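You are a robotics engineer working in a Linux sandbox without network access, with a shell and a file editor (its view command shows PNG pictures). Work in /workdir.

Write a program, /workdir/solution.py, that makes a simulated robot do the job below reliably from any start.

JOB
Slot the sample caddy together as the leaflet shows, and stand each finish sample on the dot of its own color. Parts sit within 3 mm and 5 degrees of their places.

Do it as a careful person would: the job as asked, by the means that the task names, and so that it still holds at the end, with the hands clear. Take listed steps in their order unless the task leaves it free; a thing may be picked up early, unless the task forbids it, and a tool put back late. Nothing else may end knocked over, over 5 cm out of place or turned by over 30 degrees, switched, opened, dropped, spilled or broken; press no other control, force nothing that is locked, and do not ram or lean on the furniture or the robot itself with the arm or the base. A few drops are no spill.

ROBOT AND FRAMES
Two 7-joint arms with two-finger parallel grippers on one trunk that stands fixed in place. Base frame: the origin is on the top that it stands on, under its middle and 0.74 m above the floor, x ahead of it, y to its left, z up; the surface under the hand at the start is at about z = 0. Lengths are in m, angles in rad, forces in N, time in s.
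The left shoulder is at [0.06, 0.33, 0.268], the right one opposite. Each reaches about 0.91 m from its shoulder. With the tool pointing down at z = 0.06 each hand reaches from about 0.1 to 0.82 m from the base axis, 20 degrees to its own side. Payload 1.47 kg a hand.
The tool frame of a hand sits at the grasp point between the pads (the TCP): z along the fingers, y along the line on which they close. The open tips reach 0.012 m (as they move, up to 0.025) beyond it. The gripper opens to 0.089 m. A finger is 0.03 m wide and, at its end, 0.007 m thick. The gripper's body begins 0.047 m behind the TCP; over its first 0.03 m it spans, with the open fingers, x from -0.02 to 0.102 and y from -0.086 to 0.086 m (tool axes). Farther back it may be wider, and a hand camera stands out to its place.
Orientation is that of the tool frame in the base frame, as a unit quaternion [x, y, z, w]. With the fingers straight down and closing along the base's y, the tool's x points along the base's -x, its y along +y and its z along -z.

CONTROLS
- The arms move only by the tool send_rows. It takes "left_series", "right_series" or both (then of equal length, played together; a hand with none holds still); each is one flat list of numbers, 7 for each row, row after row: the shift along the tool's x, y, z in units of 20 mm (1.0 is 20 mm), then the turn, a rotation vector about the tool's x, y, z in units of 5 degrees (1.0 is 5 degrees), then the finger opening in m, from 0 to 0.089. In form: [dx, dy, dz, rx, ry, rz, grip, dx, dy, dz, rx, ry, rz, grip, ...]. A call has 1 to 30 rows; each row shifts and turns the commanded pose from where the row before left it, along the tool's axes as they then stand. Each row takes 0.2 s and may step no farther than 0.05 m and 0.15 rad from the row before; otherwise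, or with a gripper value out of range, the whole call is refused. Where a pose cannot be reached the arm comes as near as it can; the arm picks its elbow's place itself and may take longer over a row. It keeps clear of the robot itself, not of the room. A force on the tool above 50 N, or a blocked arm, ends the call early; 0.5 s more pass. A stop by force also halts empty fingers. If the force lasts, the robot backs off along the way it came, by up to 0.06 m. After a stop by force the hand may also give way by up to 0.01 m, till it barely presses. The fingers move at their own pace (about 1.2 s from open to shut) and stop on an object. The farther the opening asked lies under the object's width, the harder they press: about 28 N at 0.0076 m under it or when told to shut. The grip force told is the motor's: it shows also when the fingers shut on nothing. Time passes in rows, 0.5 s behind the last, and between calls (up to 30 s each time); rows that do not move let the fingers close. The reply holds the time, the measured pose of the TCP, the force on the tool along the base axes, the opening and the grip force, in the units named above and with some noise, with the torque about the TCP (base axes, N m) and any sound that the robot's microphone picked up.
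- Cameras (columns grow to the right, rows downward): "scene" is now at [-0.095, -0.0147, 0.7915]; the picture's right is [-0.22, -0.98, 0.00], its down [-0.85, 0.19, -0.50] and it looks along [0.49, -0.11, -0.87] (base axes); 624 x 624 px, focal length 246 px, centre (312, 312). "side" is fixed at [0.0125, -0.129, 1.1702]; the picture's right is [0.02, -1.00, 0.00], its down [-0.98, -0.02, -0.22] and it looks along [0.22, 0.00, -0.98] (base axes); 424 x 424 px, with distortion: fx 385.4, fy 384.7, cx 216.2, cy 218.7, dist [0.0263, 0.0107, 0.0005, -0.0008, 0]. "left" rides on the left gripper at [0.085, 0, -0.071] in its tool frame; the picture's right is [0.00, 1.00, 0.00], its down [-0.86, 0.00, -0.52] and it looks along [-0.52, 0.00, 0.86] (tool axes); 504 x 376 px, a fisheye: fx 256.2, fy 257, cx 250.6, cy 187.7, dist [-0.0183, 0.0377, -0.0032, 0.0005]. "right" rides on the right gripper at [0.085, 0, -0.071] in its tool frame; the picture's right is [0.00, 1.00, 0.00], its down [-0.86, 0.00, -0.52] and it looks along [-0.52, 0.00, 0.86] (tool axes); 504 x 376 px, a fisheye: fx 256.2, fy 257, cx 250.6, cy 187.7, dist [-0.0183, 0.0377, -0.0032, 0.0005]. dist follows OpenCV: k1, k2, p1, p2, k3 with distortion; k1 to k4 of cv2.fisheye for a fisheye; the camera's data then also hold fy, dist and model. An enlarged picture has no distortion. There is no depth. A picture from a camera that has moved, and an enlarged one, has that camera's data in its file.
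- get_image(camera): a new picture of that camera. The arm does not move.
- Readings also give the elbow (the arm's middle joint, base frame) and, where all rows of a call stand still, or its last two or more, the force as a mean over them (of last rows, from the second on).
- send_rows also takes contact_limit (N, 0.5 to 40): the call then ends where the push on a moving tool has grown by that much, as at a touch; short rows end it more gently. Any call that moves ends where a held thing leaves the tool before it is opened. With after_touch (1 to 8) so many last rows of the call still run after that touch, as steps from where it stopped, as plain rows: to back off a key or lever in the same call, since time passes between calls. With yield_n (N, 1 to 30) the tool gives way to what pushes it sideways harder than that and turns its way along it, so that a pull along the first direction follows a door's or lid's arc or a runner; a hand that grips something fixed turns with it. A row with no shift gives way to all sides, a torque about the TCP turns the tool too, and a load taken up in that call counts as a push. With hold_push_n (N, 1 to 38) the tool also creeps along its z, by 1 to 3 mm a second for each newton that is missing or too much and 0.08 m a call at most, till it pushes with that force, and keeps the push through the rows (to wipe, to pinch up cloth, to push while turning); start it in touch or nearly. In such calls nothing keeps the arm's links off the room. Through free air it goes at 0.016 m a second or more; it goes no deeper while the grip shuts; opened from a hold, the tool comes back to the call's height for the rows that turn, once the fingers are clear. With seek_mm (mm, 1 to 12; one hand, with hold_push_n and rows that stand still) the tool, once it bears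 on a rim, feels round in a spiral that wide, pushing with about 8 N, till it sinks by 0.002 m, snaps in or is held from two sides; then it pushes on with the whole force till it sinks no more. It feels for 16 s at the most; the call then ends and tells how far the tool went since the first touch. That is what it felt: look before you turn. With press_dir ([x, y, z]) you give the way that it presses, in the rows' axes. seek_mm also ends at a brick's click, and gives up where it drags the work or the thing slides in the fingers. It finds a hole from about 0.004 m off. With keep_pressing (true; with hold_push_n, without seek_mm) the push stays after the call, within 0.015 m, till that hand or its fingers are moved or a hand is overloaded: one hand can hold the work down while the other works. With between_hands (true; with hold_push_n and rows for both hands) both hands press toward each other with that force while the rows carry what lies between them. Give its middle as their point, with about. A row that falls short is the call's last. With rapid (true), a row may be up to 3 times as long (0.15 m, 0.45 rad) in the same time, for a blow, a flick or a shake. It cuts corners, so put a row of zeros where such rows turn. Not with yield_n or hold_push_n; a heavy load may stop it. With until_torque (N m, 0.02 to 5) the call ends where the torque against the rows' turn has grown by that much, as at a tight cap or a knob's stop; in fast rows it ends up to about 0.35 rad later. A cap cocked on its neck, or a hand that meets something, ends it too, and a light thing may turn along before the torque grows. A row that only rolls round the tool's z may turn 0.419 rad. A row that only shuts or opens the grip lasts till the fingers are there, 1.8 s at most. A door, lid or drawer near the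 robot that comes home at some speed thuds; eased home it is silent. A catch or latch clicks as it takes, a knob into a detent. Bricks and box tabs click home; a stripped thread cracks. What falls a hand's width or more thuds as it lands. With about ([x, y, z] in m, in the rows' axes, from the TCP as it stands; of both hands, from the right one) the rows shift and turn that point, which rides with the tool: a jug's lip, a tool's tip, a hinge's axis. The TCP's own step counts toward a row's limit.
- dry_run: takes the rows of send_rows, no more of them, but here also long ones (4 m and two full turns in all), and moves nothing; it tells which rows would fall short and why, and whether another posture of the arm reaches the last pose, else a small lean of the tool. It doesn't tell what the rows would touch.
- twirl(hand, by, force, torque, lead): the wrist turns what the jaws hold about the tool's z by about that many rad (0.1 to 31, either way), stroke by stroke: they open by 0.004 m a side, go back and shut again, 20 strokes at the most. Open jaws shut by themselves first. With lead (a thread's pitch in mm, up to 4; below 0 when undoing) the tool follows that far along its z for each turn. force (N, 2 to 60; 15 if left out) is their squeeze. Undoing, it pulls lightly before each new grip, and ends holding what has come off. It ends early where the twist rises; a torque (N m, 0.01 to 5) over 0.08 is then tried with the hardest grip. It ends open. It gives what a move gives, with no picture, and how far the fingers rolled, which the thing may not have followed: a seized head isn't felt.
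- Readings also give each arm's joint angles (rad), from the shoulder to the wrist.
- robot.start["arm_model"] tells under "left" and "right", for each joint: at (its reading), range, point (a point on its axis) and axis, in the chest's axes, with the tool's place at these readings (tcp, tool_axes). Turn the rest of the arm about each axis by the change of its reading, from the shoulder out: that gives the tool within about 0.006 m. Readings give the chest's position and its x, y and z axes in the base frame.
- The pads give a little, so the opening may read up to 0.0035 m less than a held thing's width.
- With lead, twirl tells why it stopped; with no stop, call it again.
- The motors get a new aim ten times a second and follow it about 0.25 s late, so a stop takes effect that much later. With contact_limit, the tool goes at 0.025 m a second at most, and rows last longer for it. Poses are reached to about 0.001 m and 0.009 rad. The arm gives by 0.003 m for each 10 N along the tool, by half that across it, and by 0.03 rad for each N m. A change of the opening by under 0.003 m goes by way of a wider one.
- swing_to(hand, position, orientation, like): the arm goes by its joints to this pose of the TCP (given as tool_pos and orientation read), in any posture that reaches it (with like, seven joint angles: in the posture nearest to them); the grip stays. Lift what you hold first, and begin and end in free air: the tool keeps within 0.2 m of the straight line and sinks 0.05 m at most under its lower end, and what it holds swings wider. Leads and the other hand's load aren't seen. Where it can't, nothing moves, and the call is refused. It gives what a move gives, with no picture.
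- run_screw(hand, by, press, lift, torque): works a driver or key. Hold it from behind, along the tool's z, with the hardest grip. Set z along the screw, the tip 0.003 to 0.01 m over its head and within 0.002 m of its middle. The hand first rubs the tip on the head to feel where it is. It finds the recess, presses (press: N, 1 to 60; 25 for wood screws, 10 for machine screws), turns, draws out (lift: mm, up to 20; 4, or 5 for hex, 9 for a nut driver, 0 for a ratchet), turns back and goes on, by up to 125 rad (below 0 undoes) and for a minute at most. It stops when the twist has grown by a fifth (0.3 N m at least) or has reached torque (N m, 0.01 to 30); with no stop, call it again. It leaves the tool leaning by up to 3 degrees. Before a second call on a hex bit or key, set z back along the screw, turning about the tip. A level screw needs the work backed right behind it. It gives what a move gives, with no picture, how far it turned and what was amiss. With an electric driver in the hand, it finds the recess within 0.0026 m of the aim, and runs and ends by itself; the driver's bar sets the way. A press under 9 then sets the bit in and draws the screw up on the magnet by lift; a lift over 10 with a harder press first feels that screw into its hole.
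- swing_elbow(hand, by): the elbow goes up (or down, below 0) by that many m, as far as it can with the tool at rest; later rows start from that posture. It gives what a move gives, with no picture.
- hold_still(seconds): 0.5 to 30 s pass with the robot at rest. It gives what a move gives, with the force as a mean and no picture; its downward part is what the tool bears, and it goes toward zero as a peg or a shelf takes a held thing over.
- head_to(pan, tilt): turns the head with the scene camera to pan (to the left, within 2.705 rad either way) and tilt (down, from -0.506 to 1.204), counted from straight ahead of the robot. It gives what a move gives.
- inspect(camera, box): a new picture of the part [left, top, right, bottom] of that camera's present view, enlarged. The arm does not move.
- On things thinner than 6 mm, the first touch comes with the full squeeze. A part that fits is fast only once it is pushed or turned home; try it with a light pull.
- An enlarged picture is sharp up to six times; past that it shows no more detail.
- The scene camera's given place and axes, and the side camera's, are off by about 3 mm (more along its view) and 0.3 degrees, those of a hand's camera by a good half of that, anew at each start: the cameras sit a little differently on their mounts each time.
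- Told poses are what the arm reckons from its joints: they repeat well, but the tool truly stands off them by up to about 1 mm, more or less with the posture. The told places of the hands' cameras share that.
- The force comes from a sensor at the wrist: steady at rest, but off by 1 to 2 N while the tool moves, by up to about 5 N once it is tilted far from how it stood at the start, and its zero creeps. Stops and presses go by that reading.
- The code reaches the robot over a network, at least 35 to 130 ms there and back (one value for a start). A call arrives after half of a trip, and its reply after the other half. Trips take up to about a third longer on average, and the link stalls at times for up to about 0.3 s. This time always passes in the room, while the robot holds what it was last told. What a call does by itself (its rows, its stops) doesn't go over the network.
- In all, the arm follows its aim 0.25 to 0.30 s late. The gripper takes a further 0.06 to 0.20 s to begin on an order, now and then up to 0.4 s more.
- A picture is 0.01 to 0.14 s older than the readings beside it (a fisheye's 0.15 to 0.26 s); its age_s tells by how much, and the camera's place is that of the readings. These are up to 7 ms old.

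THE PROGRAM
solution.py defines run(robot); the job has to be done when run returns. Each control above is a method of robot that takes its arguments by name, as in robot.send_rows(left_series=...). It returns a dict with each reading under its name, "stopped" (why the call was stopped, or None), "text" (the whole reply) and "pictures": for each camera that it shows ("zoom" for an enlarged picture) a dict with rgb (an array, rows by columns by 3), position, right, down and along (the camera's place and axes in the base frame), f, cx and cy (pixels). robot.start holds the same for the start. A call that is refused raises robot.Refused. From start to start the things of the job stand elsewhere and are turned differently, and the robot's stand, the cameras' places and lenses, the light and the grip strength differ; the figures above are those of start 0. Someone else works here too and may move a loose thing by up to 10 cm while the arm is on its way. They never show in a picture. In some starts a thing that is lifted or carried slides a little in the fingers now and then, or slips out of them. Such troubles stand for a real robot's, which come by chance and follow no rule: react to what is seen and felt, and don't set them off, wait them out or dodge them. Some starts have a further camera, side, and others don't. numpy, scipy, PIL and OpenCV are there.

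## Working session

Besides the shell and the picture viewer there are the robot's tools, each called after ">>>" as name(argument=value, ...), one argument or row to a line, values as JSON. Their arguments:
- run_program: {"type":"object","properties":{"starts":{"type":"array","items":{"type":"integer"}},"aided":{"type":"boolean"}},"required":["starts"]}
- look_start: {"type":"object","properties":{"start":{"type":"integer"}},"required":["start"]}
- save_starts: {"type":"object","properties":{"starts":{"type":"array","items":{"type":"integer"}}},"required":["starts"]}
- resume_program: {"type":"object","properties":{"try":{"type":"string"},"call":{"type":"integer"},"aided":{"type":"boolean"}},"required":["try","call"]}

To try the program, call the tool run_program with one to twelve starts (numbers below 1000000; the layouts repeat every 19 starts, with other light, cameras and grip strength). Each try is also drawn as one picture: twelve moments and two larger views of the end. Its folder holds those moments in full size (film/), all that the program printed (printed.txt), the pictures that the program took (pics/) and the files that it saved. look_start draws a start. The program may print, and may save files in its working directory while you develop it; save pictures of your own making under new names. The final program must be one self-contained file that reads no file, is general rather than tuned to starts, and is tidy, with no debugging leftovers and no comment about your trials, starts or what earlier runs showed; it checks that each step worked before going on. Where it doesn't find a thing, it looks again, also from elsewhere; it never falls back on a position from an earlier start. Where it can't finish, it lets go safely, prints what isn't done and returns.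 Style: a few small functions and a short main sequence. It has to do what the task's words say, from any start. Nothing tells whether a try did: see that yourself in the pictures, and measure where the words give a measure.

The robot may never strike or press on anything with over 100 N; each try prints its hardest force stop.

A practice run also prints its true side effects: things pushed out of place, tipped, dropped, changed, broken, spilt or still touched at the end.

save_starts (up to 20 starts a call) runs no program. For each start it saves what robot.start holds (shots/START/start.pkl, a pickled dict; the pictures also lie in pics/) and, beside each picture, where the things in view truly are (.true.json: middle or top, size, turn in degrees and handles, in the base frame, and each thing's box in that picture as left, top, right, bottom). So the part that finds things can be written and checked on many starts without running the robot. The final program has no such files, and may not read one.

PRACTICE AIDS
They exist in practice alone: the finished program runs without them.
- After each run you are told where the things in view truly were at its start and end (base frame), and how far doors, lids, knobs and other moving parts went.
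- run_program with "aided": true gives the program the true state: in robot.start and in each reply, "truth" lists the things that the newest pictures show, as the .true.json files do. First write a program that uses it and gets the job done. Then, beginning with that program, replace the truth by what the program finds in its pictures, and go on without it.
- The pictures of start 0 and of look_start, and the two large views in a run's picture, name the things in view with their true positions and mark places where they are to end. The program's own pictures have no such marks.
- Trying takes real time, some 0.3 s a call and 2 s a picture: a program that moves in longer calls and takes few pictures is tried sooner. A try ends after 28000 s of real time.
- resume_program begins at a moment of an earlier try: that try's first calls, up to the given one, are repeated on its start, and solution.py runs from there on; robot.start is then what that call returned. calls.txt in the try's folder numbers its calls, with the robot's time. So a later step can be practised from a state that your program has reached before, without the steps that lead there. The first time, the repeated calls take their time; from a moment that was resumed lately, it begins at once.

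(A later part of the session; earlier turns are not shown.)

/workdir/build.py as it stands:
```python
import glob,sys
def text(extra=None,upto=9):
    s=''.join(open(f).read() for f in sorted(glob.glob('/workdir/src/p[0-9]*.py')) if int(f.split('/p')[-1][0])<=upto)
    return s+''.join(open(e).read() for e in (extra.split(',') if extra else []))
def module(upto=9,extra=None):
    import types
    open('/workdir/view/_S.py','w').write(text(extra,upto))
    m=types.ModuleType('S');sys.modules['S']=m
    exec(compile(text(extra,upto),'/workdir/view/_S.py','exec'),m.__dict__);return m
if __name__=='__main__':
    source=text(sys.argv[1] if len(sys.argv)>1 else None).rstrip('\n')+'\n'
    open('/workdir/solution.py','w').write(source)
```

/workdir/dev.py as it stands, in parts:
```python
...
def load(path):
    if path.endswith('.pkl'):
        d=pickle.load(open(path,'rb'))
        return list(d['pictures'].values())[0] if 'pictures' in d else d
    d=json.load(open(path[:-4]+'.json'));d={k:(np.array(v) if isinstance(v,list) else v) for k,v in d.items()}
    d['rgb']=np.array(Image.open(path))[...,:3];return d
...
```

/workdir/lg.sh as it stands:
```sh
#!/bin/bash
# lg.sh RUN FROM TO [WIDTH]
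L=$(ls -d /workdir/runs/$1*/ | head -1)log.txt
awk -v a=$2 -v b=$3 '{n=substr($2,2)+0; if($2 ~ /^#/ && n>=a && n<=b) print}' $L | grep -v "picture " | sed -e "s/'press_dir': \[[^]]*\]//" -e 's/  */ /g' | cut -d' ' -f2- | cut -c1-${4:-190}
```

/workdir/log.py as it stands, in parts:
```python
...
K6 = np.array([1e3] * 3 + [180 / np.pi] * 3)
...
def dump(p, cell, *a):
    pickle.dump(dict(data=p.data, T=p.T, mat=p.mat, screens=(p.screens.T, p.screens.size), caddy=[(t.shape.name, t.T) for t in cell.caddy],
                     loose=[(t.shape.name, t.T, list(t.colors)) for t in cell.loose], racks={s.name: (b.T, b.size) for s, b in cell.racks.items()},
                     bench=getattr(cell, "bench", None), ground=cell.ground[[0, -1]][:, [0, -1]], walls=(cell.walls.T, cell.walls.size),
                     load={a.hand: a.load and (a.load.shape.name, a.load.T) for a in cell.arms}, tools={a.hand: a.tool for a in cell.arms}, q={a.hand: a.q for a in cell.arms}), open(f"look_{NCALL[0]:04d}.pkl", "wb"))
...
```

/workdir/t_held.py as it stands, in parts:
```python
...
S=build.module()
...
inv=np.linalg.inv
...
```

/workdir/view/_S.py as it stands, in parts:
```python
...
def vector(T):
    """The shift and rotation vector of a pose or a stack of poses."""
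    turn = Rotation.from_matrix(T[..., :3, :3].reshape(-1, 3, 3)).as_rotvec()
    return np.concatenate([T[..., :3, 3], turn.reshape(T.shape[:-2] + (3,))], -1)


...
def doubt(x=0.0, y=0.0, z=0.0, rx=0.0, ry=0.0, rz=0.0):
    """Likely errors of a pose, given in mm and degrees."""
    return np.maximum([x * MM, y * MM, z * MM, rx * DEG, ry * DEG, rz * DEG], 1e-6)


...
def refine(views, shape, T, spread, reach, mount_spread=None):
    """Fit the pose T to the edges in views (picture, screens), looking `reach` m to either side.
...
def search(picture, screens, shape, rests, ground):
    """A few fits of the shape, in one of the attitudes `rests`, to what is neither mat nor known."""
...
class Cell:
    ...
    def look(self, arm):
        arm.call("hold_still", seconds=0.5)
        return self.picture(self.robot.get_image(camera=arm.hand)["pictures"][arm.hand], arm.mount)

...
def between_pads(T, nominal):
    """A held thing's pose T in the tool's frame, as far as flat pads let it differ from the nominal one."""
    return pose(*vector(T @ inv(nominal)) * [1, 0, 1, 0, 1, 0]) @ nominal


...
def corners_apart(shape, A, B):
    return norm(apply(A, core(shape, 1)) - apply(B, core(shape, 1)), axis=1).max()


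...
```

```bash
cd /workdir && cat > t_x.py <<'E'
import pickle,numpy as np,sys
from t_held import *
C=pickle.load(open('view/held_long.pkl','rb'))
res={}
for c in C:
    p,_=dev.look(S,f"{c['d']}look_{c['n']-1:04d}.pkl");z,_=dev.look(S,f"{c['d']}look_{c['n']:04d}.pkl");z.T=c['zoomT']
    views=[(p,p.screens),(z,z.screens)];T=c['tool']@c['held'];sh=S.LONG_SIDE
    short=(inv(T)@p.T)[0,3]; short=abs(short)>0.1
    row=[]
    for name,sp in (('old',S.doubt(1.5,0.5,1.5,0.4,1.5,0.4)),('new',S.doubt(1.5,0.3,1.5,0.15,1.5,0.1)),('tight',S.doubt(1.5,0.3,1.5,0.1,1.5,0.05))):
        f=S.refine(views,sh,T,sp,2*S.MM);res.setdefault((name,'two',short),[]).append(np.r_[S.vector(inv(T)@f.T)*K6,f.share,S.corners_apart(sh,S.between_pads(inv(c['tool'])@f.T,c['held']),c['held'])*1e3,c['n'],int(c['d'].split('start')[1][:-1])])
    for name,sp in (('old',S.doubt(0.1,0.5,0.05,0.4,0.05,0.4)),('new',S.doubt(0.1,0.3,0.05,0.15,0.05,0.1)),('tight',S.doubt(0.1,0.3,0.05,0.1,0.05,0.05))):
        f=S.refine(views[:1],sh,T,sp,1.5*S.MM);res.setdefault((name,'one',short),[]).append(np.r_[S.vector(inv(T)@f.T)*K6,f.share,0,c['n'],0])
for k in sorted(res,key=lambda k:(k[1],k[2],k[0])):
    v=np.array(res[k]);print(k,len(v),'mean',v[:,:8].mean(0),'mad',1.48*np.median(abs(v[:,:8]-np.median(v[:,:8],0)),0),'max',abs(v[:,:8]).max(0))
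pickle.dump(res,open('view/res.pkl','wb'))
for k in res:
    if k[1]=='two' and k[2]:
        v=np.array(res[k]);print(k);print(v[v[:,7]>2.2])
E
time OMP_NUM_THREADS=1 python3 t_x.py
```

```text
('new', 'one', np.True_) 151 mean [-0.01  0.17  0.   -0.04 -0.   -0.02  0.87  0.  ] mad [0.03 0.32 0.01 0.09 0.01 0.12 0.05 0.  ] max [0.08 1.05 0.02 0.19 0.04 0.4  0.99 0.  ]
('old', 'one', np.True_) 151 mean [-0.01  0.11  0.   -0.06 -0.   -0.04  0.87  0.  ] mad [0.03 0.39 0.01 0.12 0.01 0.18 0.05 0.  ] max [0.08 1.32 0.02 0.48 0.04 0.73 0.99 0.  ]
('tight', 'one', np.True_) 151 mean [-0.01  0.2   0.   -0.03 -0.   -0.    0.87  0.  ] mad [0.03 0.35 0.01 0.06 0.01 0.06 0.05 0.  ] max [0.08 1.09 0.02 0.13 0.04 0.15 0.99 0.  ]
('new', 'two', np.True_) 151 mean [-0.29  0.17  0.25 -0.03 -0.07 -0.02  0.91  1.17] mad [0.57 0.37 0.58 0.18 0.2  0.1  0.03 0.52] max [1.84 1.01 2.67 0.42 1.44 0.45 0.99 4.81]
('old', 'two', np.True_) 151 mean [-0.27  0.16  0.28 -0.04 -0.09 -0.02  0.92  1.23] mad [0.59 0.4  0.54 0.25 0.18 0.14 0.02 0.56] max [1.87 1.13 2.87 0.55 1.52 0.6  0.99 5.  ]
('tight', 'two', np.True_) 151 mean [-0.3   0.2   0.24 -0.03 -0.06 -0.01  0.91  1.18] mad [0.58 0.41 0.6  0.14 0.23 0.07 0.03 0.53] max [1.97 1.02 3.39 0.31 1.45 0.24 0.99 4.9 ]
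('old', 'two', np.True_)
[[ -1.19   0.11   0.89  -0.26  -0.49  -0.6    0.95   2.45 219.    72.  ]
 [ -1.42   0.16   0.64  -0.27  -0.38  -0.55   0.93   2.24 223.    72.  ]
 [ -0.59   1.01  -1.24   0.05   1.02   0.11   0.6    3.32 163.    76.  ]
 [ -1.87  -0.86   2.87  -0.02  -0.21   0.01   0.49   3.88 198.    77.  ]
 [ -1.28   0.44   1.27  -0.17  -0.41   0.03   0.53   2.65 212.    80.  ]
 [  1.77  -0.45   1.64  -0.11  -0.63  -0.39   0.86   3.39 200.    86.  ]
 [  1.19  -0.04   2.3   -0.04  -0.93  -0.55   0.92   4.31 215.    91.  ]
 [ -0.65   0.65   1.14   0.14  -0.42  -0.04   0.91   2.21 188.   102.  ]
 [ -1.44  -0.4   -1.76   0.13   1.52  -0.19   0.74   4.98 163.    97.  ]
 [ -1.63  -0.16  -0.47   0.23   0.58  -0.1    0.93   2.31 186.    98.  ]
 [ -0.66   0.71   1.93   0.01  -1.01   0.31   0.5    4.22 191.    99.  ]
 [  1.33  -0.95   1.71  -0.04  -0.69  -0.5    0.89   3.34 193.   105.  ]
 [  0.61  -0.35   2.45  -0.1   -1.28  -0.54   0.91   5.   190.   107.  ]
 [ -1.33   0.38   2.66   0.28  -0.82  -0.07   0.43   4.75 228.   107.  ]]
('new', 'two', np.True_)
[[ -0.56   0.87  -1.26  -0.05   0.96   0.06   0.6    3.2  163.    76.  ]
 [ -1.84  -0.73   2.63   0.05  -0.12   0.05   0.5    3.46 198.    77.  ]
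 [ -1.27   0.43   1.21  -0.13  -0.38   0.01   0.53   2.53 212.    80.  ]
 [  1.64  -0.25   1.55  -0.07  -0.5   -0.29   0.86   3.02 200.    86.  ]
 [  1.05   0.23   1.93  -0.03  -0.72  -0.4    0.9    3.51 215.    91.  ]
 [ -1.39  -0.32  -1.77   0.14   1.44  -0.14   0.73   4.81 163.    97.  ]
 [ -0.64   0.41   1.43  -0.08  -0.77   0.17   0.49   3.24 191.    99.  ]
 [ -1.35   0.26   2.67   0.11  -0.8   -0.08   0.42   4.71 228.   107.  ]]
('tight', 'two', np.True_)
[[ -0.55   0.85  -1.24  -0.03   0.94   0.04   0.61   3.15 163.    76.  ]
 [ -1.97  -0.84   3.39   0.02  -0.4    0.01   0.49   4.77 198.    77.  ]
 [ -1.27   0.45   1.21  -0.09  -0.38   0.01   0.53   2.52 212.    80.  ]
 [  1.47  -0.02   1.38  -0.05  -0.32  -0.16   0.85   2.5  200.    86.  ]
 [ -0.64   0.63   1.21   0.07  -0.46  -0.03   0.91   2.36 188.   102.  ]
 [ -1.38  -0.26  -1.82   0.11   1.45  -0.09   0.73   4.9  163.    97.  ]
 [ -0.66   0.26   1.18  -0.05  -0.61   0.08   0.48   2.67 191.    99.  ]
 [ -1.36   0.28   2.56   0.07  -0.76  -0.05   0.43   4.53 228.   107.  ]]
real	0m19.814s
user	0m19.480s
sys	0m0.296s
```

```bash
cd /workdir && cat > t_y.py <<'E'
import glob,re,numpy as np,pickle
np.set_printoptions(suppress=True,precision=2,linewidth=200)
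C=pickle.load(open('view/held_long.pkl','rb'));R=pickle.load(open('view/res.pkl','rb'))
new={(c['d'],c['n']):R['tight','one',np.True_][i] for i,c in enumerate(C)}
D={1:[],2:[]}
for L in sorted(glob.glob('runs/02[1-6]_start*/log.txt')):
    arm=None;out={};k=0
    for l in open(L):
        if ' plan ' in l: arm=re.search(r'arm (\w+)',l).group(1); k+='long side' in l
        m=re.search(r'#(\d+)\s+refine measure_held (short divider|long side|handle panel).*moved \[(.*)\]',l)
        if m: out.setdefault(arm,[]).append((m.group(2)[0],int(m.group(1)),np.array(m.group(3).split(),float),k))
    for arm,v in out.items():
        s=[x for t,n,x,k in v if t=='s']
        if len(s)>=4:
            ref=np.median(s,0)
            for t,n,x,k in v:
                if t=='l' and k in D and (L[:-7],n) in new:
                    y=new[L[:-7],n]
                    at=lambda x,pos,grip:x[1]+np.radians(x[5])*pos-(ref[1]+np.radians(ref[5])*(pos+64))
                    D[k].append([ref[1],ref[3],ref[5],at(x,-96,0),at(x,96,0),at(y,-96,0),at(y,96,0),-(ref[1]+np.radians(ref[5])*(-32)),-(ref[1]+np.radians(ref[5])*160)])
for k in D:
    v=np.array(D[k]);print(k,len(v),'ref y, lean, yaw | old near far | tight near far | nominal near far');print(' mean',v.mean(0),'\n std',v.std(0),'\n max',abs(v).max(0))
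E
python3 t_y.py
```

```text
1 64 ref y, lean, yaw | old near far | tight near far | nominal near far
 mean [ 0.19 -0.04 -0.01 -0.03 -0.05 -0.    0.01 -0.2  -0.16] 
 std [0.32 0.12 0.11 0.08 0.11 0.07 0.2  0.32 0.43] 
 max [0.74 0.28 0.22 0.26 0.31 0.21 0.43 0.76 0.92]
2 62 ref y, lean, yaw | old near far | tight near far | nominal near far
 mean [ 0.22 -0.04 -0.01 -0.03 -0.16  0.    0.05 -0.22 -0.18] 
 std [0.34 0.13 0.1  0.1  1.03 0.1  0.4  0.34 0.48] 
 max [0.84 0.28 0.21 0.28 2.63 0.27 1.03 0.78 1.17]
```

```bash
cd /workdir && cat > t_y.py <<'E'
import glob,re,numpy as np,collections
cnt=collections.Counter()
for L in sorted(glob.glob('runs/0[12]?_start*/log.txt')):
    if int(L.split('/')[1][:3])<15: continue
    shape=None;first=None;ev=[]
    for l in open(L):
        if ' plan ' in l: shape=re.search(r'plan (.*?) at',l).group(1)
        if 'line_up tool' in l: ev=[]
        if 'send_rows' in l and ("'contact_limit': 8" in l or 'hold_push' in l):
            z=float(re.search(r'\[([^]]*)\]',l).group(1).split()[2]);ev.append(('seek' if 'seek' in l else 'press' if 'hold_push' in l else 'move',z,l.split()[1]))
        if ' lower ' in l:
            kinds=tuple(k for k,_,_ in ev);cnt[shape,kinds]+=1
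            if 'seek' in kinds or 'press' in kinds and shape in('long side','handle panel','short divider'): print(L.split('/')[1],shape,ev,l.split('lower')[1].strip())
for k in sorted(cnt): print(k,cnt[k])
E
python3 t_y.py
```

```text
015_start22 short divider [('move', 74.7, '#136'), ('seek', 65.0, '#137')] True off [-1.38  0.28  0.18]
015_start22 short divider [('move', 72.7, '#163'), ('seek', 64.6, '#164')] True off [-0.9  -0.83 -0.58]
015_start22 long side [('move', 89.7, '#190'), ('seek', 66.2, '#191')] True off [-1.39  0.65 -0.93]
015_start22 long side [('move', 100.6, '#218'), ('seek', 76.1, '#219')] True off [-1.51  0.64 -0.73]
015_start31 short divider [('move', 74.2, '#73'), ('seek', 64.4, '#74')] True off [-0.89 -0.94 -0.12]
015_start31 short divider [('move', 75.3, '#125'), ('seek', 65.1, '#126')] True off [-1.57 -1.99 -0.56]
015_start31 short divider [('move', 77.9, '#303'), ('seek', 69.1, '#304')] False off [-1.97  0.98  2.81]
015_start31 short divider [('move', 77.0, '#310'), ('seek', 68.7, '#311')] True off [-0.74  0.03  1.12]
015_start31 short divider [('move', 74.8, '#337'), ('seek', 66.1, '#338')] True off [-1.93  0.58 -0.31]
015_start31 short divider [('move', 78.9, '#364'), ('seek', 68.5, '#365')] True off [-4.23  1.27  0.93]
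015_start31 short divider [('move', 77.8, '#391'), ('seek', 67.9, '#392')] True off [-3.9   1.18  0.98]
016_start41 short divider [('move', 73.8, '#129'), ('seek', 65.5, '#130')] True off [-0.43 -0.07  0.1 ]
016_start41 short divider [('move', 73.3, '#156'), ('seek', 63.7, '#157')] True off [-5.37  2.78 -1.32]
016_start41 short divider [('move', 72.7, '#183'), ('seek', 64.5, '#184')] True off [-1.17  0.07 -0.77]
016_start41 corner clip [('move', 108.0, '#333'), ('seek', 100.9, '#334')] False off [-0.94 -2.88  6.66]
016_start41 corner clip [('move', 110.2, '#340'), ('seek', 99.0, '#341')] False off [0.1  0.82 4.76]
016_start41 corner clip [('move', 109.5, '#347'), ('seek', 97.2, '#348')] True off [-2.63  1.24  2.36]
018_start45 short divider [('move', 73.2, '#81'), ('seek', 64.5, '#83')] True off [-1.2   0.5  -0.33]
018_start45 short divider [('move', 73.5, '#109'), ('seek', 64.0, '#111')] True off [-6.54  2.45 -1.53]
018_start51 short divider [('move', 74.5, '#54'), ('seek', 64.5, '#56')] True off [ 0.04 -1.19 -0.46]
018_start51 short divider [('move', 74.8, '#82'), ('seek', 64.5, '#84')] True off [-1.78 -1.63 -0.75]
018_start58 short divider [('move', 74.2, '#84'), ('seek', 64.0, '#86')] True off [-1.11 -1.18 -0.52]
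018_start58 corner clip [('move', 107.9, '#236'), ('seek', 95.5, '#238')] True off [ 1.42 -0.49 -1.74]
018_start58 corner clip [('move', 107.2, '#293'), ('seek', 96.0, '#295')] True off [-3.07 -2.26  1.69]
019_start60 short divider [('move', 73.8, '#81'), ('seek', 65.4, '#83')] True off [-0.6   0.38 -0.36]
019_start61 short divider [('move', 73.6, '#115'), ('seek', 65.0, '#117')] True off [ 0.27  0.1  -0.72]
019_start62 short divider [('move', 73.8, '#135'), ('seek', 64.5, '#137')] False off [-1.59 -0.48  4.32]
019_start62 short divider [('move', 73.4, '#143'), ('seek', 64.7, '#145')] False off [-2.81  0.54  4.56]
019_start62 short divider [('move', 73.2, '#151'), ('seek', 64.6, '#153')] False off [-1.83 -0.22  4.39]
019_start62 short divider [('move', 74.0, '#165'), ('seek', 64.5, '#167')] False off [-3.05  0.06  4.32]
019_start62 short divider [('move', 73.5, '#173'), ('seek', 64.2, '#175')] False off [-3.03  0.36  4.1 ]
019_start62 short divider [('move', 73.8, '#181'), ('seek', 64.0, '#183')] False off [-2.07  0.06  3.77]
019_start62 short divider [('move', 74.0, '#195'), ('seek', 64.0, '#197')] False off [-3.05  0.32  3.67]
019_start62 short divider [('move', 73.3, '#203'), ('seek', 64.1, '#205')] False off [-2.81  0.2   3.9 ]
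019_start62 short divider [('move', 73.4, '#211'), ('seek', 64.0, '#213')] False off [-1.61  0.17  3.59]
019_start62 short divider [('move', 74.5, '#241'), ('seek', 64.3, '#243')] True off [-0.39  1.    2.29]
019_start62 corner clip [('move', 108.5, '#396'), ('seek', 96.5, '#398')] True off [-1.04 -0.73 -3.6 ]
019_start64 corner clip [('move', 107.0, '#279'), ('seek', 95.8, '#281')] True off [ 0.45  0.11 -1.71]
019_start66 short divider [('move', 75.6, '#109'), ('seek', 63.4, '#111')] True off [-9.23  1.03 -2.06]
019_start68 short divider [('move', 73.3, '#136'), ('seek', 64.8, '#138')] True off [-0.34  0.79 -1.03]
019_start69 short divider [('move', 72.2, '#110'), ('seek', 63.2, '#112')] True off [-9.61 -0.08 -1.71]
019_start70 short divider [('move', 73.4, '#63'), ('seek', 65.2, '#65')] True off [-0.64 -1.37  0.95]
019_start70 short divider [('move', 74.1, '#142'), ('seek', 64.7, '#144')] True off [-0.4  -0.35  0.27]
019_start70 corner clip [('move', 108.0, '#328'), ('seek', 95.9, '#330')] True off [ 2.49  1.44 -1.13]
019_start71 short divider [('move', 74.2, '#89'), ('seek', 65.4, '#91')] True off [-1.2  -0.27 -0.5 ]
021_start72 short divider [('move', 72.7, '#90'), ('press', 65.1, '#91')] True off [-0.15 -0.28  0.01]
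021_start72 short divider [('move', 72.7, '#117'), ('press', 65.2, '#118')] True off [ 0.02 -0.35 -0.07]
021_start72 short divider [('move', 73.0, '#144'), ('press', 65.1, '#145')] True off [-0.52  0.3  -0.2 ]
021_start72 short divider [('move', 72.9, '#171'), ('press', 64.7, '#172')] True off [-0.25  0.2  -0.64]
021_start73 short divider [('move', 74.5, '#56'), ('press', 65.1, '#57')] True off [-0.1  -0.02  0.44]
021_start74 short divider [('move', 73.4, '#148'), ('press', 65.2, '#149')] True off [ 0.15 -0.76  0.76]
021_start74 short divider [('move', 72.5, '#175'), ('press', 64.7, '#176')] True off [-0.11 -0.57  0.19]
021_start75 short divider [('move', 73.0, '#120'), ('press', 64.8, '#121')] True off [ 0.17 -0.37  0.92]
021_start75 short divider [('move', 73.1, '#147'), ('press', 64.9, '#148')] True off [-0.24 -0.11 -0.39]
021_start76 short divider [('move', 74.7, '#56'), ('press', 74.6, '#57'), ('seek', 64.7, '#59')] True off [-1.45 -1.77 -0.33]
021_start76 short divider [('move', 75.6, '#84'), ('press', 75.8, '#85'), ('seek', 65.5, '#87')] True off [-0.84 -2.2  -0.45]
021_start76 short divider [('move', 75.9, '#112'), ('press', 75.9, '#113'), ('seek', 65.9, '#115')] True off [-0.7  -1.86 -0.48]
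021_start76 short divider [('move', 75.5, '#140'), ('press', 75.3, '#141'), ('seek', 65.2, '#143')] True off [-1.8  -2.47 -1.09]
021_start77 short divider [('move', 73.3, '#69'), ('press', 65.0, '#70')] True off [0.44 0.67 0.32]
021_start77 short divider [('move', 75.1, '#96'), ('press', 75.1, '#97'), ('seek', 65.0, '#99')] True off [-1.03  2.1  -0.19]
021_start77 short divider [('move', 76.5, '#149'), ('press', 66.4, '#150')] True off [0.14 0.37 0.14]
021_start77 corner clip [('move', 108.7, '#321'), ('press', 108.4, '#322'), ('seek', 108.4, '#324')] False off [-1.07 -1.96 11.44]
021_start77 corner clip [('move', 108.6, '#330'), ('press', 108.4, '#331'), ('seek', 108.3, '#333')] False off [-0.3  -3.82 11.6 ]
021_start77 corner clip [('move', 108.4, '#339'), ('press', 108.2, '#340'), ('seek', 108.1, '#342')] False off [ 3.17  0.18 12.21]
021_start77 corner clip [('move', 110.4, '#354'), ('press', 110.2, '#355'), ('seek', 110.2, '#357')] False off [ 5.06  2.16 15.2 ]
021_start77 corner clip [('move', 110.2, '#363'), ('press', 110.3, '#364'), ('seek', 110.2, '#366')] False off [-1.03 -4.36 13.06]
021_start77 corner clip [('move', 110.1, '#372'), ('press', 110.2, '#373'), ('seek', 109.9, '#375')] False off [-0.64 -1.99 13.6 ]
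021_start77 corner clip [('move', 110.0, '#387'), ('press', 110.0, '#388'), ('seek', 109.8, '#390')] False off [-0.52 -1.91 12.68]
021_start77 corner clip [('move', 110.0, '#396'), ('press', 109.5, '#397'), ('seek', 109.7, '#399')] False off [ 4.36  1.22 13.96]
021_start77 corner clip [('move', 109.9, '#405'), ('press', 109.7, '#406'), ('seek', 110.0, '#408')] False off [-0.02 -2.28 13.43]
021_start79 short divider [('move', 73.3, '#80'), ('press', 65.0, '#81')] True off [ 0.41 -0.13  0.39]
021_start79 short divider [('move', 73.3, '#132'), ('press', 64.8, '#133')] True off [-0.05  0.14 -0.9 ]
021_start80 short divider [('move', 73.2, '#82'), ('press', 65.3, '#83')] True off [ 0.1  -0.46  0.24]
021_start80 short divider [('move', 72.6, '#109'), ('press', 65.0, '#110')] True off [-0.   -0.39 -0.29]
021_start80 short divider [('move', 75.0, '#136'), ('press', 66.5, '#137')] True off [ 0.31 -0.5   1.82]
021_start80 short divider [('move', 72.9, '#163'), ('press', 64.6, '#164')] True off [-0.16 -0.63 -1.14]
021_start81 short divider [('move', 72.0, '#135'), ('press', 64.7, '#136')] True off [-0.25  0.    0.66]
021_start82 short divider [('move', 72.3, '#60'), ('press', 64.7, '#61')] True off [ 0.23 -0.05 -0.28]
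021_start82 short divider [('move', 73.6, '#112'), ('press', 73.2, '#113'), ('seek', 64.9, '#115')] True off [-1.48  1.05 -0.51]
021_start82 long side [('move', 89.5, '#165'), ('press', 67.0, '#166')] True off [ 0.23  0.41 -0.06]
021_start83 short divider [('move', 74.0, '#86'), ('press', 64.3, '#87')] True off [ 0.01  0.3  -0.39]
021_start83 short divider [('move', 74.3, '#113'), ('press', 66.3, '#114')] True off [0.38 0.07 0.92]
021_start83 corner clip [('move', 108.0, '#350'), ('press', 107.7, '#351'), ('seek', 107.7, '#353')] False off [ 4.05 -0.28 11.65]
021_start83 corner clip [('move', 107.9, '#359'), ('press', 107.8, '#360'), ('seek', 107.4, '#362')] False off [ 0.71  3.3  11.75]
021_start83 corner clip [('move', 107.7, '#368'), ('press', 107.4, '#369'), ('seek', 107.5, '#371')] False off [ 4.8  -0.44 10.85]
021_start83 corner clip [('move', 107.8, '#383'), ('press', 107.6, '#384'), ('seek', 107.5, '#386')] False off [-0.51  3.54 11.01]
021_start83 corner clip [('move', 107.8, '#392'), ('press', 107.6, '#393'), ('seek', 107.6, '#395')] False off [ 0.6   3.15 10.92]
021_start83 corner clip [('move', 107.8, '#401'), ('press', 107.6, '#402'), ('seek', 107.3, '#404')] False off [-0.39  3.79 11.06]
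021_start83 corner clip [('move', 109.6, '#416'), ('press', 109.5, '#417'), ('seek', 109.6, '#419')] False off [ 3.21  0.13 13.2 ]
021_start83 corner clip [('move', 109.8, '#425'), ('press', 109.6, '#426'), ('seek', 109.0, '#428')] False off [-0.58  2.33 12.77]
021_start83 corner clip [('move', 109.7, '#434'), ('press', 109.5, '#435'), ('seek', 109.3, '#437')] False off [ 4.61 -1.44 13.14]
021_start83 corner clip [('move', 108.4, '#465'), ('press', 108.3, '#466'), ('seek', 108.2, '#468')] False off [ 3.32  0.24 10.42]
021_start83 corner clip [('move', 108.4, '#474'), ('press', 108.0, '#475'), ('seek', 108.3, '#477')] False off [ 3.67 -0.31 11.12]
021_start83 corner clip [('move', 108.4, '#483'), ('press', 108.3, '#484'), ('seek', 108.4, '#486')] False off [ 4.49 -0.5  11.01]
021_start83 corner clip [('move', 108.1, '#498'), ('press', 108.3, '#499'), ('seek', 108.3, '#501')] False off [ 3.67 -2.37 11.94]
021_start83 corner clip [('move', 108.1, '#507'), ('press', 108.1, '#508'), ('seek', 108.2, '#510')] False off [ 4.42 -0.28 11.91]
021_start83 corner clip [('move', 108.3, '#516'), ('press', 108.2, '#517'), ('seek', 108.1, '#519')] False off [-3.08  2.91 11.07]
021_start83 corner clip [('move', 108.0, '#531'), ('press', 107.9, '#532'), ('seek', 108.1, '#534')] False off [-0.05 -4.25 10.42]
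021_start83 corner clip [('move', 108.0, '#540'), ('press', 108.3, '#541'), ('seek', 108.1, '#543')] False off [ 0.03 -3.82 10.83]
021_start83 corner clip [('move', 108.1, '#549'), ('press', 108.0, '#550'), ('seek', 107.9, '#552')] False off [-1.15 -4.32 10.29]
021_start83 corner clip [('move', 107.7, '#580'), ('press', 107.5, '#581'), ('seek', 107.4, '#583')] False off [ 3.05  1.5  10.29]
021_start83 corner clip [('move', 107.6, '#589'), ('press', 107.5, '#590'), ('seek', 107.5, '#592')] False off [ 3.48  0.95 10.9 ]
021_start83 corner clip [('move', 107.6, '#598'), ('press', 107.5, '#599'), ('seek', 107.6, '#601')] False off [-0.57 -3.3  10.99]
021_start83 corner clip [('move', 107.4, '#613'), ('press', 107.2, '#614'), ('seek', 107.3, '#616')] False off [ 3.85  0.62 11.12]
021_start83 corner clip [('move', 107.4, '#622'), ('press', 107.2, '#623'), ('seek', 107.6, '#625')] False off [ 3.48  0.36 10.5 ]
021_start83 corner clip [('move', 107.6, '#631'), ('press', 107.4, '#632'), ('seek', 107.5, '#634')] False off [-0.71 -3.96 11.21]
021_start83 corner clip [('move', 107.6, '#646'), ('press', 107.3, '#647'), ('seek', 107.6, '#649')] False off [-1.08  1.71 10.71]
021_start83 corner clip [('move', 107.5, '#655'), ('press', 107.2, '#656'), ('seek', 107.4, '#658')] False off [ 3.86  1.69 10.44]
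021_start83 corner clip [('move', 107.3, '#664'), ('press', 107.3, '#665'), ('seek', 107.4, '#667')] False off [ 2.53 -2.41 10.2 ]
021_start83 corner clip [('move', 107.5, '#694'), ('press', 107.3, '#695'), ('seek', 107.2, '#697')] False off [-1.86  5.31 10.99]
021_start83 corner clip [('move', 107.2, '#703'), ('press', 107.0, '#704'), ('seek', 107.2, '#706')] False off [-5.39  2.35 10.7 ]
021_start83 corner clip [('move', 107.2, '#712'), ('press', 107.2, '#713'), ('seek', 107.2, '#715')] False off [ 1.19  2.86 11.04]
021_start83 corner clip [('move', 106.9, '#727'), ('press', 106.8, '#728'), ('seek', 106.7, '#730')] False off [ 4.2   5.92 10.  ]
021_start83 corner clip [('move', 107.0, '#736'), ('press', 106.8, '#737'), ('seek', 106.7, '#739')] False off [ 3.89 -0.55  9.94]
021_start83 corner clip [('move', 106.8, '#745'), ('press', 106.7, '#746'), ('seek', 106.9, '#748')] False off [ 0.97 -3.4  10.6 ]
021_start83 corner clip [('move', 107.0, '#760'), ('press', 106.9, '#761'), ('seek', 106.8, '#763')] False off [-0.63 -2.88 11.07]
021_start83 corner clip [('move', 106.9, '#769'), ('press', 106.8, '#770'), ('seek', 106.8, '#772')] False off [-1.23 -3.96 11.44]
021_start83 corner clip [('move', 106.9, '#778'), ('press', 106.5, '#779'), ('seek', 106.6, '#781')] False off [-1.32 -1.64 10.41]
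021_start83 corner clip [('move', 107.3, '#808'), ('press', 107.1, '#809'), ('seek', 107.3, '#811')] False off [-1.11 -3.49 11.08]
021_start83 corner clip [('move', 107.3, '#817'), ('press', 107.2, '#818'), ('seek', 107.1, '#820')] False off [-0.86 -3.23 10.02]
021_start83 corner clip [('move', 107.4, '#826'), ('press', 107.2, '#827'), ('seek', 107.4, '#829')] False off [ 0.69 -4.48 10.27]
021_start83 corner clip [('move', 107.4, '#841'), ('press', 107.1, '#842'), ('seek', 107.3, '#844')] False off [ 4.15  0.48 10.94]
021_start83 corner clip [('move', 107.2, '#850'), ('press', 107.1, '#851'), ('seek', 106.9, '#853')] False off [3.42 1.18 9.45]
021_start83 corner clip [('move', 107.2, '#859'), ('press', 107.1, '#860'), ('seek', 107.1, '#862')] False off [ 3.83 -0.21  9.99]
021_start83 corner clip [('move', 107.1, '#874'), ('press', 106.9, '#875'), ('seek', 107.0, '#877')] False off [-1.65 -2.02  9.42]
021_start83 corner clip [('move', 107.1, '#883'), ('press', 107.0, '#884'), ('seek', 106.9, '#886')] False off [4.02 0.51 9.29]
021_start83 corner clip [('move', 107.3, '#892'), ('press', 107.0, '#893'), ('seek', 106.9, '#895')] False off [4.95 2.27 9.08]
021_start83 corner clip [('move', 107.0, '#924'), ('press', 106.7, '#925'), ('seek', 106.9, '#927')] False off [ 3.73 -1.49 10.12]
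021_start83 corner clip [('move', 106.8, '#933'), ('press', 106.7, '#934'), ('seek', 106.7, '#936')] False off [ 5.47  0.35 10.53]
021_start83 corner clip [('move', 106.9, '#942'), ('press', 106.7, '#943'), ('seek', 107.0, '#945')] False off [ 5.25  1.18 11.27]
021_start83 corner clip [('move', 106.6, '#957'), ('press', 106.8, '#958'), ('seek', 106.7, '#960')] False off [ 4.52 -0.95  9.77]
021_start83 corner clip [('move', 106.8, '#966'), ('press', 106.6, '#967'), ('seek', 107.0, '#969')] False off [ 3.22 -2.66 10.12]
021_start83 corner clip [('move', 106.7, '#975'), ('press', 106.7, '#976'), ('seek', 106.5, '#978')] False off [-0.47 -4.03 10.3 ]
021_start83 corner clip [('move', 106.7, '#990'), ('press', 106.5, '#991'), ('seek', 106.7, '#993')] False off [ 5.15  0.46 11.33]
021_start83 corner clip [('move', 106.8, '#999'), ('press', 106.5, '#1000'), ('seek', 106.4, '#1002')] False off [ 4.77 -1.13  9.41]
021_start83 corner clip [('move', 106.7, '#1008'), ('press', 106.4, '#1009'), ('seek', 106.5, '#1011')] False off [ 0.9  -3.83  9.52]
021_start83 corner clip [('move', 105.9, '#1039'), ('press', 105.9, '#1040'), ('seek', 105.8, '#1042')] False off [ 4.96 -0.8   9.63]
021_start83 corner clip [('move', 105.7, '#1048'), ('press', 105.6, '#1049'), ('seek', 105.6, '#1051')] False off [ 0.36 -5.23  9.4 ]
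021_start83 corner clip [('move', 105.9, '#1057'), ('press', 105.4, '#1058'), ('seek', 105.6, '#1060')] False off [ 0.62 -4.45  9.85]
021_start83 corner clip [('move', 105.7, '#1072'), ('press', 105.7, '#1073'), ('seek', 105.6, '#1075')] False off [-0.36 -4.66  9.25]
021_start83 corner clip [('move', 105.8, '#1081'), ('press', 105.8, '#1082'), ('seek', 105.5, '#1084')] False off [ 4.41 -1.26 10.13]
021_start83 corner clip [('move', 105.7, '#1090'), ('press', 105.7, '#1091'), ('seek', 105.6, '#1093')] False off [ 0.75 -1.76  8.96]
021_start83 corner clip [('move', 105.6, '#1107'), ('press', 105.6, '#1108'), ('seek', 105.6, '#1110')] False off [ 4.14 -1.79 11.11]
021_start83 corner clip [('move', 105.6, '#1116'), ('press', 105.5, '#1117'), ('seek', 105.5, '#1119')] False off [ 0.92 -5.02 10.22]
021_start83 corner clip [('move', 105.6, '#1125'), ('press', 105.5, '#1126'), ('seek', 105.6, '#1128')] False off [ 1.75 -4.48  9.37]
021_start83 corner clip [('move', 106.5, '#1156'), ('press', 106.2, '#1157'), ('seek', 106.2, '#1159')] False off [ 0.57 -5.11  9.16]
021_start83 corner clip [('move', 106.2, '#1165'), ('press', 106.2, '#1166'), ('seek', 106.3, '#1168')] False off [ 1.37 -2.92  8.77]
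021_start83 corner clip [('move', 106.5, '#1174'), ('press', 106.2, '#1175'), ('seek', 106.1, '#1177')] False off [ 0.38 -2.52  8.89]
021_start83 corner clip [('move', 106.2, '#1189'), ('press', 106.2, '#1190'), ('seek', 106.1, '#1192')] False off [-0.22 -4.03  9.14]
021_start83 corner clip [('move', 106.3, '#1198'), ('press', 106.1, '#1199'), ('seek', 106.1, '#1201')] False off [ 4.18 -0.07 10.32]
021_start83 corner clip [('move', 106.4, '#1207'), ('press', 106.1, '#1208'), ('seek', 106.0, '#1210')] False off [-0.08 -3.99  9.37]
021_start83 corner clip [('move', 106.3, '#1222'), ('press', 106.1, '#1223'), ('seek', 106.2, '#1225')] False off [ 0.58 -2.95  8.91]
021_start83 corner clip [('move', 106.1, '#1231'), ('press', 106.1, '#1232'), ('seek', 106.0, '#1234')] False off [-0.24 -3.08  9.03]
021_start83 corner clip [('move', 106.1, '#1240'), ('press', 106.0, '#1241'), ('seek', 105.9, '#1243')] False off [ 4.41 -0.33  8.76]
022_start85 short divider [('move', 73.6, '#62'), ('press', 65.2, '#63')] off [0.19 0.3  0.17]
022_start86 short divider [('move', 75.0, '#70'), ('press', 65.8, '#71')] off [ 0.17  0.36 -0.22]
022_start86 short divider [('move', 74.4, '#122'), ('press', 74.4, '#123'), ('seek', 64.4, '#125')] off [ 0.4  -1.22 -0.12]
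022_start86 short divider [('move', 72.5, '#151'), ('press', 65.1, '#152')] off [-0.09 -0.24 -0.65]
022_start87 short divider [('move', 72.6, '#60'), ('press', 64.5, '#61')] off [ 0.72 -0.83  0.23]
022_start87 short divider [('move', 72.6, '#137'), ('press', 64.7, '#138')] off [ 0.76 -0.43 -0.73]
022_start88 short divider [('move', 72.8, '#83'), ('press', 64.1, '#84')] off [-0.17  0.12 -0.45]
022_start88 short divider [('move', 72.9, '#110'), ('press', 64.5, '#111')] off [-0.39 -0.04 -0.17]
022_start88 short divider [('move', 73.7, '#137'), ('press', 64.9, '#138')] off [-0.01 -0.31  0.27]
022_start88 long side [('move', 98.7, '#191'), ('press', 76.2, '#192')] off [-0.05 -0.32  0.32]
022_start89 short divider [('move', 72.4, '#55'), ('press', 64.7, '#56')] off [ 0.11  0.29 -0.15]
022_start90 short divider [('move', 74.0, '#64'), ('press', 65.6, '#65')] off [0.42 0.29 0.8 ]
022_start91 short divider [('move', 74.7, '#88'), ('press', 64.7, '#89')] off [ 0.26 -0.53 -0.35]
022_start91 short divider [('move', 72.6, '#140'), ('press', 64.5, '#141')] off [-0.02 -0.36 -0.64]
022_start91 short divider [('move', 73.3, '#167'), ('press', 65.0, '#168')] off [-0.07 -0.51  0.11]
022_start91 long side [('move', 84.6, '#220'), ('press', 81.8, '#221'), ('seek', 76.8, '#223')] off [-2.12 -2.33  1.88]
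024_start100 short divider [('move', 72.8, '#88'), ('press', 64.5, '#89')] off [-0.05 -0.72 -0.47]
024_start100 short divider [('move', 72.7, '#115'), ('press', 65.1, '#116')] off [-0.23 -0.49 -0.27]
024_start101 short divider [('move', 74.7, '#110'), ('press', 74.3, '#111'), ('seek', 65.5, '#113')] off [-1.83  0.47 -0.23]
024_start102 short divider [('move', 74.8, '#135'), ('press', 73.1, '#136'), ('seek', 64.8, '#138')] off [-1.3  -0.9  -0.71]
024_start103 short divider [('move', 72.3, '#120'), ('press', 64.1, '#121')] off [ 0.64  0.18 -0.22]
024_start103 short divider [('move', 72.8, '#147'), ('press', 64.6, '#148')] off [ 0.23 -0.27 -0.59]
024_start92 short divider [('move', 73.6, '#130'), ('press', 65.2, '#131')] off [-0.02 -0.09 -0.92]
024_start93 short divider [('move', 73.4, '#163'), ('press', 65.2, '#164')] off [-0.19  0.07 -0.43]
024_start95 short divider [('move', 72.7, '#83'), ('press', 64.4, '#84')] off [-0.1   0.6   0.58]
024_start95 short divider [('move', 74.5, '#110'), ('press', 73.2, '#111'), ('seek', 65.1, '#113')] off [-1.53  1.65 -0.39]
024_start95 short divider [('move', 73.5, '#138'), ('press', 65.6, '#139')] off [ 0.24  0.94 -0.14]
024_start96 short divider [('move', 74.0, '#111'), ('press', 64.3, '#112')] off [ 0.21  0.48 -0.14]
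024_start96 short divider [('move', 72.9, '#163'), ('press', 65.5, '#164')] off [ 0.34  0.12 -0.65]
024_start96 long side [('move', 98.8, '#227'), ('press', 75.8, '#228')] off [-0.05  0.24 -0.41]
024_start97 short divider [('move', 72.8, '#60'), ('press', 64.9, '#61')] off [-0.07 -0.12 -0.39]
024_start97 short divider [('move', 72.4, '#137'), ('press', 64.7, '#138')] off [ 0.19  0.44 -0.67]
024_start98 short divider [('move', 72.7, '#106'), ('press', 64.6, '#107')] off [ 0.21 -0.03  0.05]
024_start98 short divider [('move', 73.4, '#133'), ('press', 73.0, '#134'), ('seek', 64.8, '#136')] off [-1.29  0.08 -0.9 ]
025_start105 short divider [('move', 72.9, '#86'), ('press', 64.7, '#87')] off [-0.23  0.16  0.12]
025_start105 short divider [('move', 75.0, '#113'), ('press', 65.6, '#114')] off [-0.02  0.2   0.07]
025_start105 short divider [('move', 72.1, '#141'), ('press', 64.4, '#142')] off [ 0.03 -0.53  0.44]
025_start106 short divider [('move', 72.6, '#82'), ('press', 64.6, '#83')] off [ 0.47 -0.6  -0.12]
025_start106 short divider [('move', 73.4, '#109'), ('press', 69.1, '#110'), ('seek', 63.0, '#112')] off [-7.37 -2.79 -2.3 ]
025_start106 short divider [('move', 72.4, '#138'), ('press', 64.6, '#139')] off [ 0.48 -0.2  -0.51]
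025_start106 short divider [('move', 72.9, '#165'), ('press', 64.6, '#166')] off [ 0.06 -0.36  2.68]
025_start107 short divider [('move', 76.6, '#59'), ('press', 76.6, '#60'), ('seek', 66.6, '#62')] off [-1.39 -1.86  1.49]
025_start107 short divider [('move', 75.4, '#112'), ('press', 75.3, '#113'), ('seek', 65.3, '#115')] off [-1.86 -2.47 -0.41]
026_start100 short divider [('move', 72.7, '#63'), ('press', 64.5, '#64')] off [-0.12 -0.09 -0.23]
026_start101 short divider [('move', 72.8, '#61'), ('press', 65.0, '#62')] off [ 0.31 -0.23  0.43]
026_start101 short divider [('move', 73.5, '#88'), ('press', 65.1, '#89')] off [ 0.09 -0.24  0.06]
026_start101 short divider [('move', 72.4, '#140'), ('press', 64.8, '#141')] off [ 0.01  0.2  -1.17]
026_start102 short divider [('move', 73.2, '#130'), ('press', 64.9, '#131')] off [-0.13  0.11 -0.54]
026_start106 short divider [('move', 75.3, '#107'), ('press', 75.2, '#108'), ('seek', 65.1, '#110')] off [-1.32 -1.01 -0.5 ]
026_start106 short divider [('move', 74.7, '#160'), ('press', 72.9, '#161'), ('seek', 64.5, '#163')] off [-0.2  -0.79 -0.85]
026_start107 short divider [('move', 73.8, '#109'), ('press', 66.3, '#110'), ('seek', 63.4, '#112')] off [-2.73 -7.45 -0.57]
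026_start107 long side [('move', 90.3, '#191'), ('press', 85.6, '#192'), ('seek', 77.3, '#194')] off [-7.04 -4.43  2.96]
026_start92 short divider [('move', 73.5, '#81'), ('press', 65.4, '#82')] off [ 0.1  -0.   -0.12]
026_start92 short divider [('move', 74.6, '#133'), ('press', 73.3, '#134'), ('seek', 64.6, '#136')] off [-1.54 -0.45 -0.65]
026_start95 short divider [('move', 72.8, '#56'), ('press', 64.5, '#57')] off [-0.3   0.61  0.69]
026_start95 short divider [('move', 73.1, '#83'), ('press', 64.8, '#84')] off [-0.22  0.98 -0.36]
('corner clip', ('move',)) 194
('corner clip', ('move', 'press')) 8
('corner clip', ('move', 'press', 'seek')) 81
('corner clip', ('move', 'seek')) 8
('finish sample', ('move',)) 238
('finish sample', ('move', 'move')) 29
('finish sample', ('move', 'press')) 1
('handle panel', ('move',)) 58
('long side', ('move',)) 104
('long side', ('move', 'press')) 3
('long side', ('move', 'press', 'seek')) 2
('long side', ('move', 'seek')) 2
('short divider', ('move',)) 155
('short divider', ('move', 'press')) 61
('short divider', ('move', 'press', 'seek')) 18
('short divider', ('move', 'seek')) 35
```

```bash
cd /workdir && cp -r src view/src_026 && ./lg.sh 026_start107 109 113 200 && ./lg.sh 025_start106 109 113 200 && ./lg.sh 025_start106 165 168 200 && ./lg.sh 024_start98 133 137 200
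```

```text
#109 send_rows right 174.2 [356.9 46.3 73.8] F [-0.1, 0.0, -0.1] gap 0.006 27.2 {'contact_limit': 8} stopped in row 2 (right hand): touch 
#110 send_rows right 177.8 [357.4 46. 66.3] F [-0.4, -0.8, -1.0] gap 0.006 27.4 {'hold_push_n': 10, } 
#111 send_rows right 178.7 [357.3 45.6 71.9] F [-0.8, -0.5, 0.0] gap 0.006 27.6 
#112 send_rows right 196.4 [356.5 39.5 63.4] F [4.4, 1.1, 7.6] gap 0.006 27.1 {'hold_push_n': 10, , 'seek_mm': 3} the right tool went since the first touch: [-0.0007, -0.0065, -0.0009]
#113 send_rows right 197.2 [354.7 38.9 63.8] F [3.4, 2.3, 1.3] gap 0.006 27.4 
#113 lower off [-2.73 -7.45 -0.57]
#109 send_rows left 190.6 [400.8 132.4 73.4] F [-0.7, 0.0, 0.2] gap 0.0059 27.7 {'contact_limit': 8} stopped in row 2 (left hand): touch 
#110 send_rows left 194.2 [399.7 132.6 69.1] F [-0.9, -2.1, -0.1] gap 0.0059 27.5 {'hold_push_n': 10, } 
#111 send_rows left 195.0 [400.4 132.8 72.5] F [-1.3, -0.6, -1.0] gap 0.0059 28.2 
#112 send_rows left 208.6 [394.2 128.3 63. ] F [1.7, -3.5, 6.5] gap 0.0059 27.1 {'hold_push_n': 10, , 'seek_mm': 3} the left tool went since the first touch: [-0.0063, -0.0045, -0.0019]
#113 send_rows left 209.4 [392.9 130. 63.2] F [2.4, -2.4, -1.0] gap 0.0059 26.9 
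#113 lower off [-7.37 -2.79 -2.3 ]
#165 send_rows left 288.2 [409.8 256.9 72.9] F [-0.3, -0.2, -0.3] gap 0.0059 27.6 {'contact_limit': 8} stopped in row 2 (left hand): touch 
#166 send_rows left 291.8 [409.5 256.8 64.6] F [-2.0, -0.1, 3.3] gap 0.0059 27.6 {'hold_push_n': 10, } 
#167 send_rows left 292.6 [409.5 256.9 67.6] F [-0.5, -0.1, -0.6] gap 0.0059 27.5 
#167 lower off [ 0.06 -0.36 2.68]
#168 send_rows left 293.8 [409.6 256.9 67.6] F [0.1, 0.0, -0.6] gap 0.0129 0.1 
#133 send_rows left 222.1 [363.7 208.6 73.4] F [-0.9, 0.5, 0.6] gap 0.006 27.7 {'contact_limit': 8} stopped in row 2 (left hand): touch 
#134 send_rows left 225.7 [363.5 208.7 73. ] F [-4.8, 1.4, 8.7] gap 0.006 27.3 {'hold_push_n': 10, } 
#135 send_rows left 226.6 [363.4 208.7 73.9] F [-0.2, -0.2, 0.3] gap 0.006 27.2 
#136 send_rows left 229.4 [361.9 209. 64.8] F [0.2, 0.0, 0.5] gap 0.006 27.4 {'hold_push_n': 10, , 'seek_mm': 3} stopped in row 1 (left hand): it sank and bears again, or is held from two sides; the c
#136 lower off [-1.29 0.08 -0.9 ]
#137 send_rows left 230.4 [361.8 209.1 64.6] F [-0.3, 0.0, 0.2] gap 0.0128 0.1 
```

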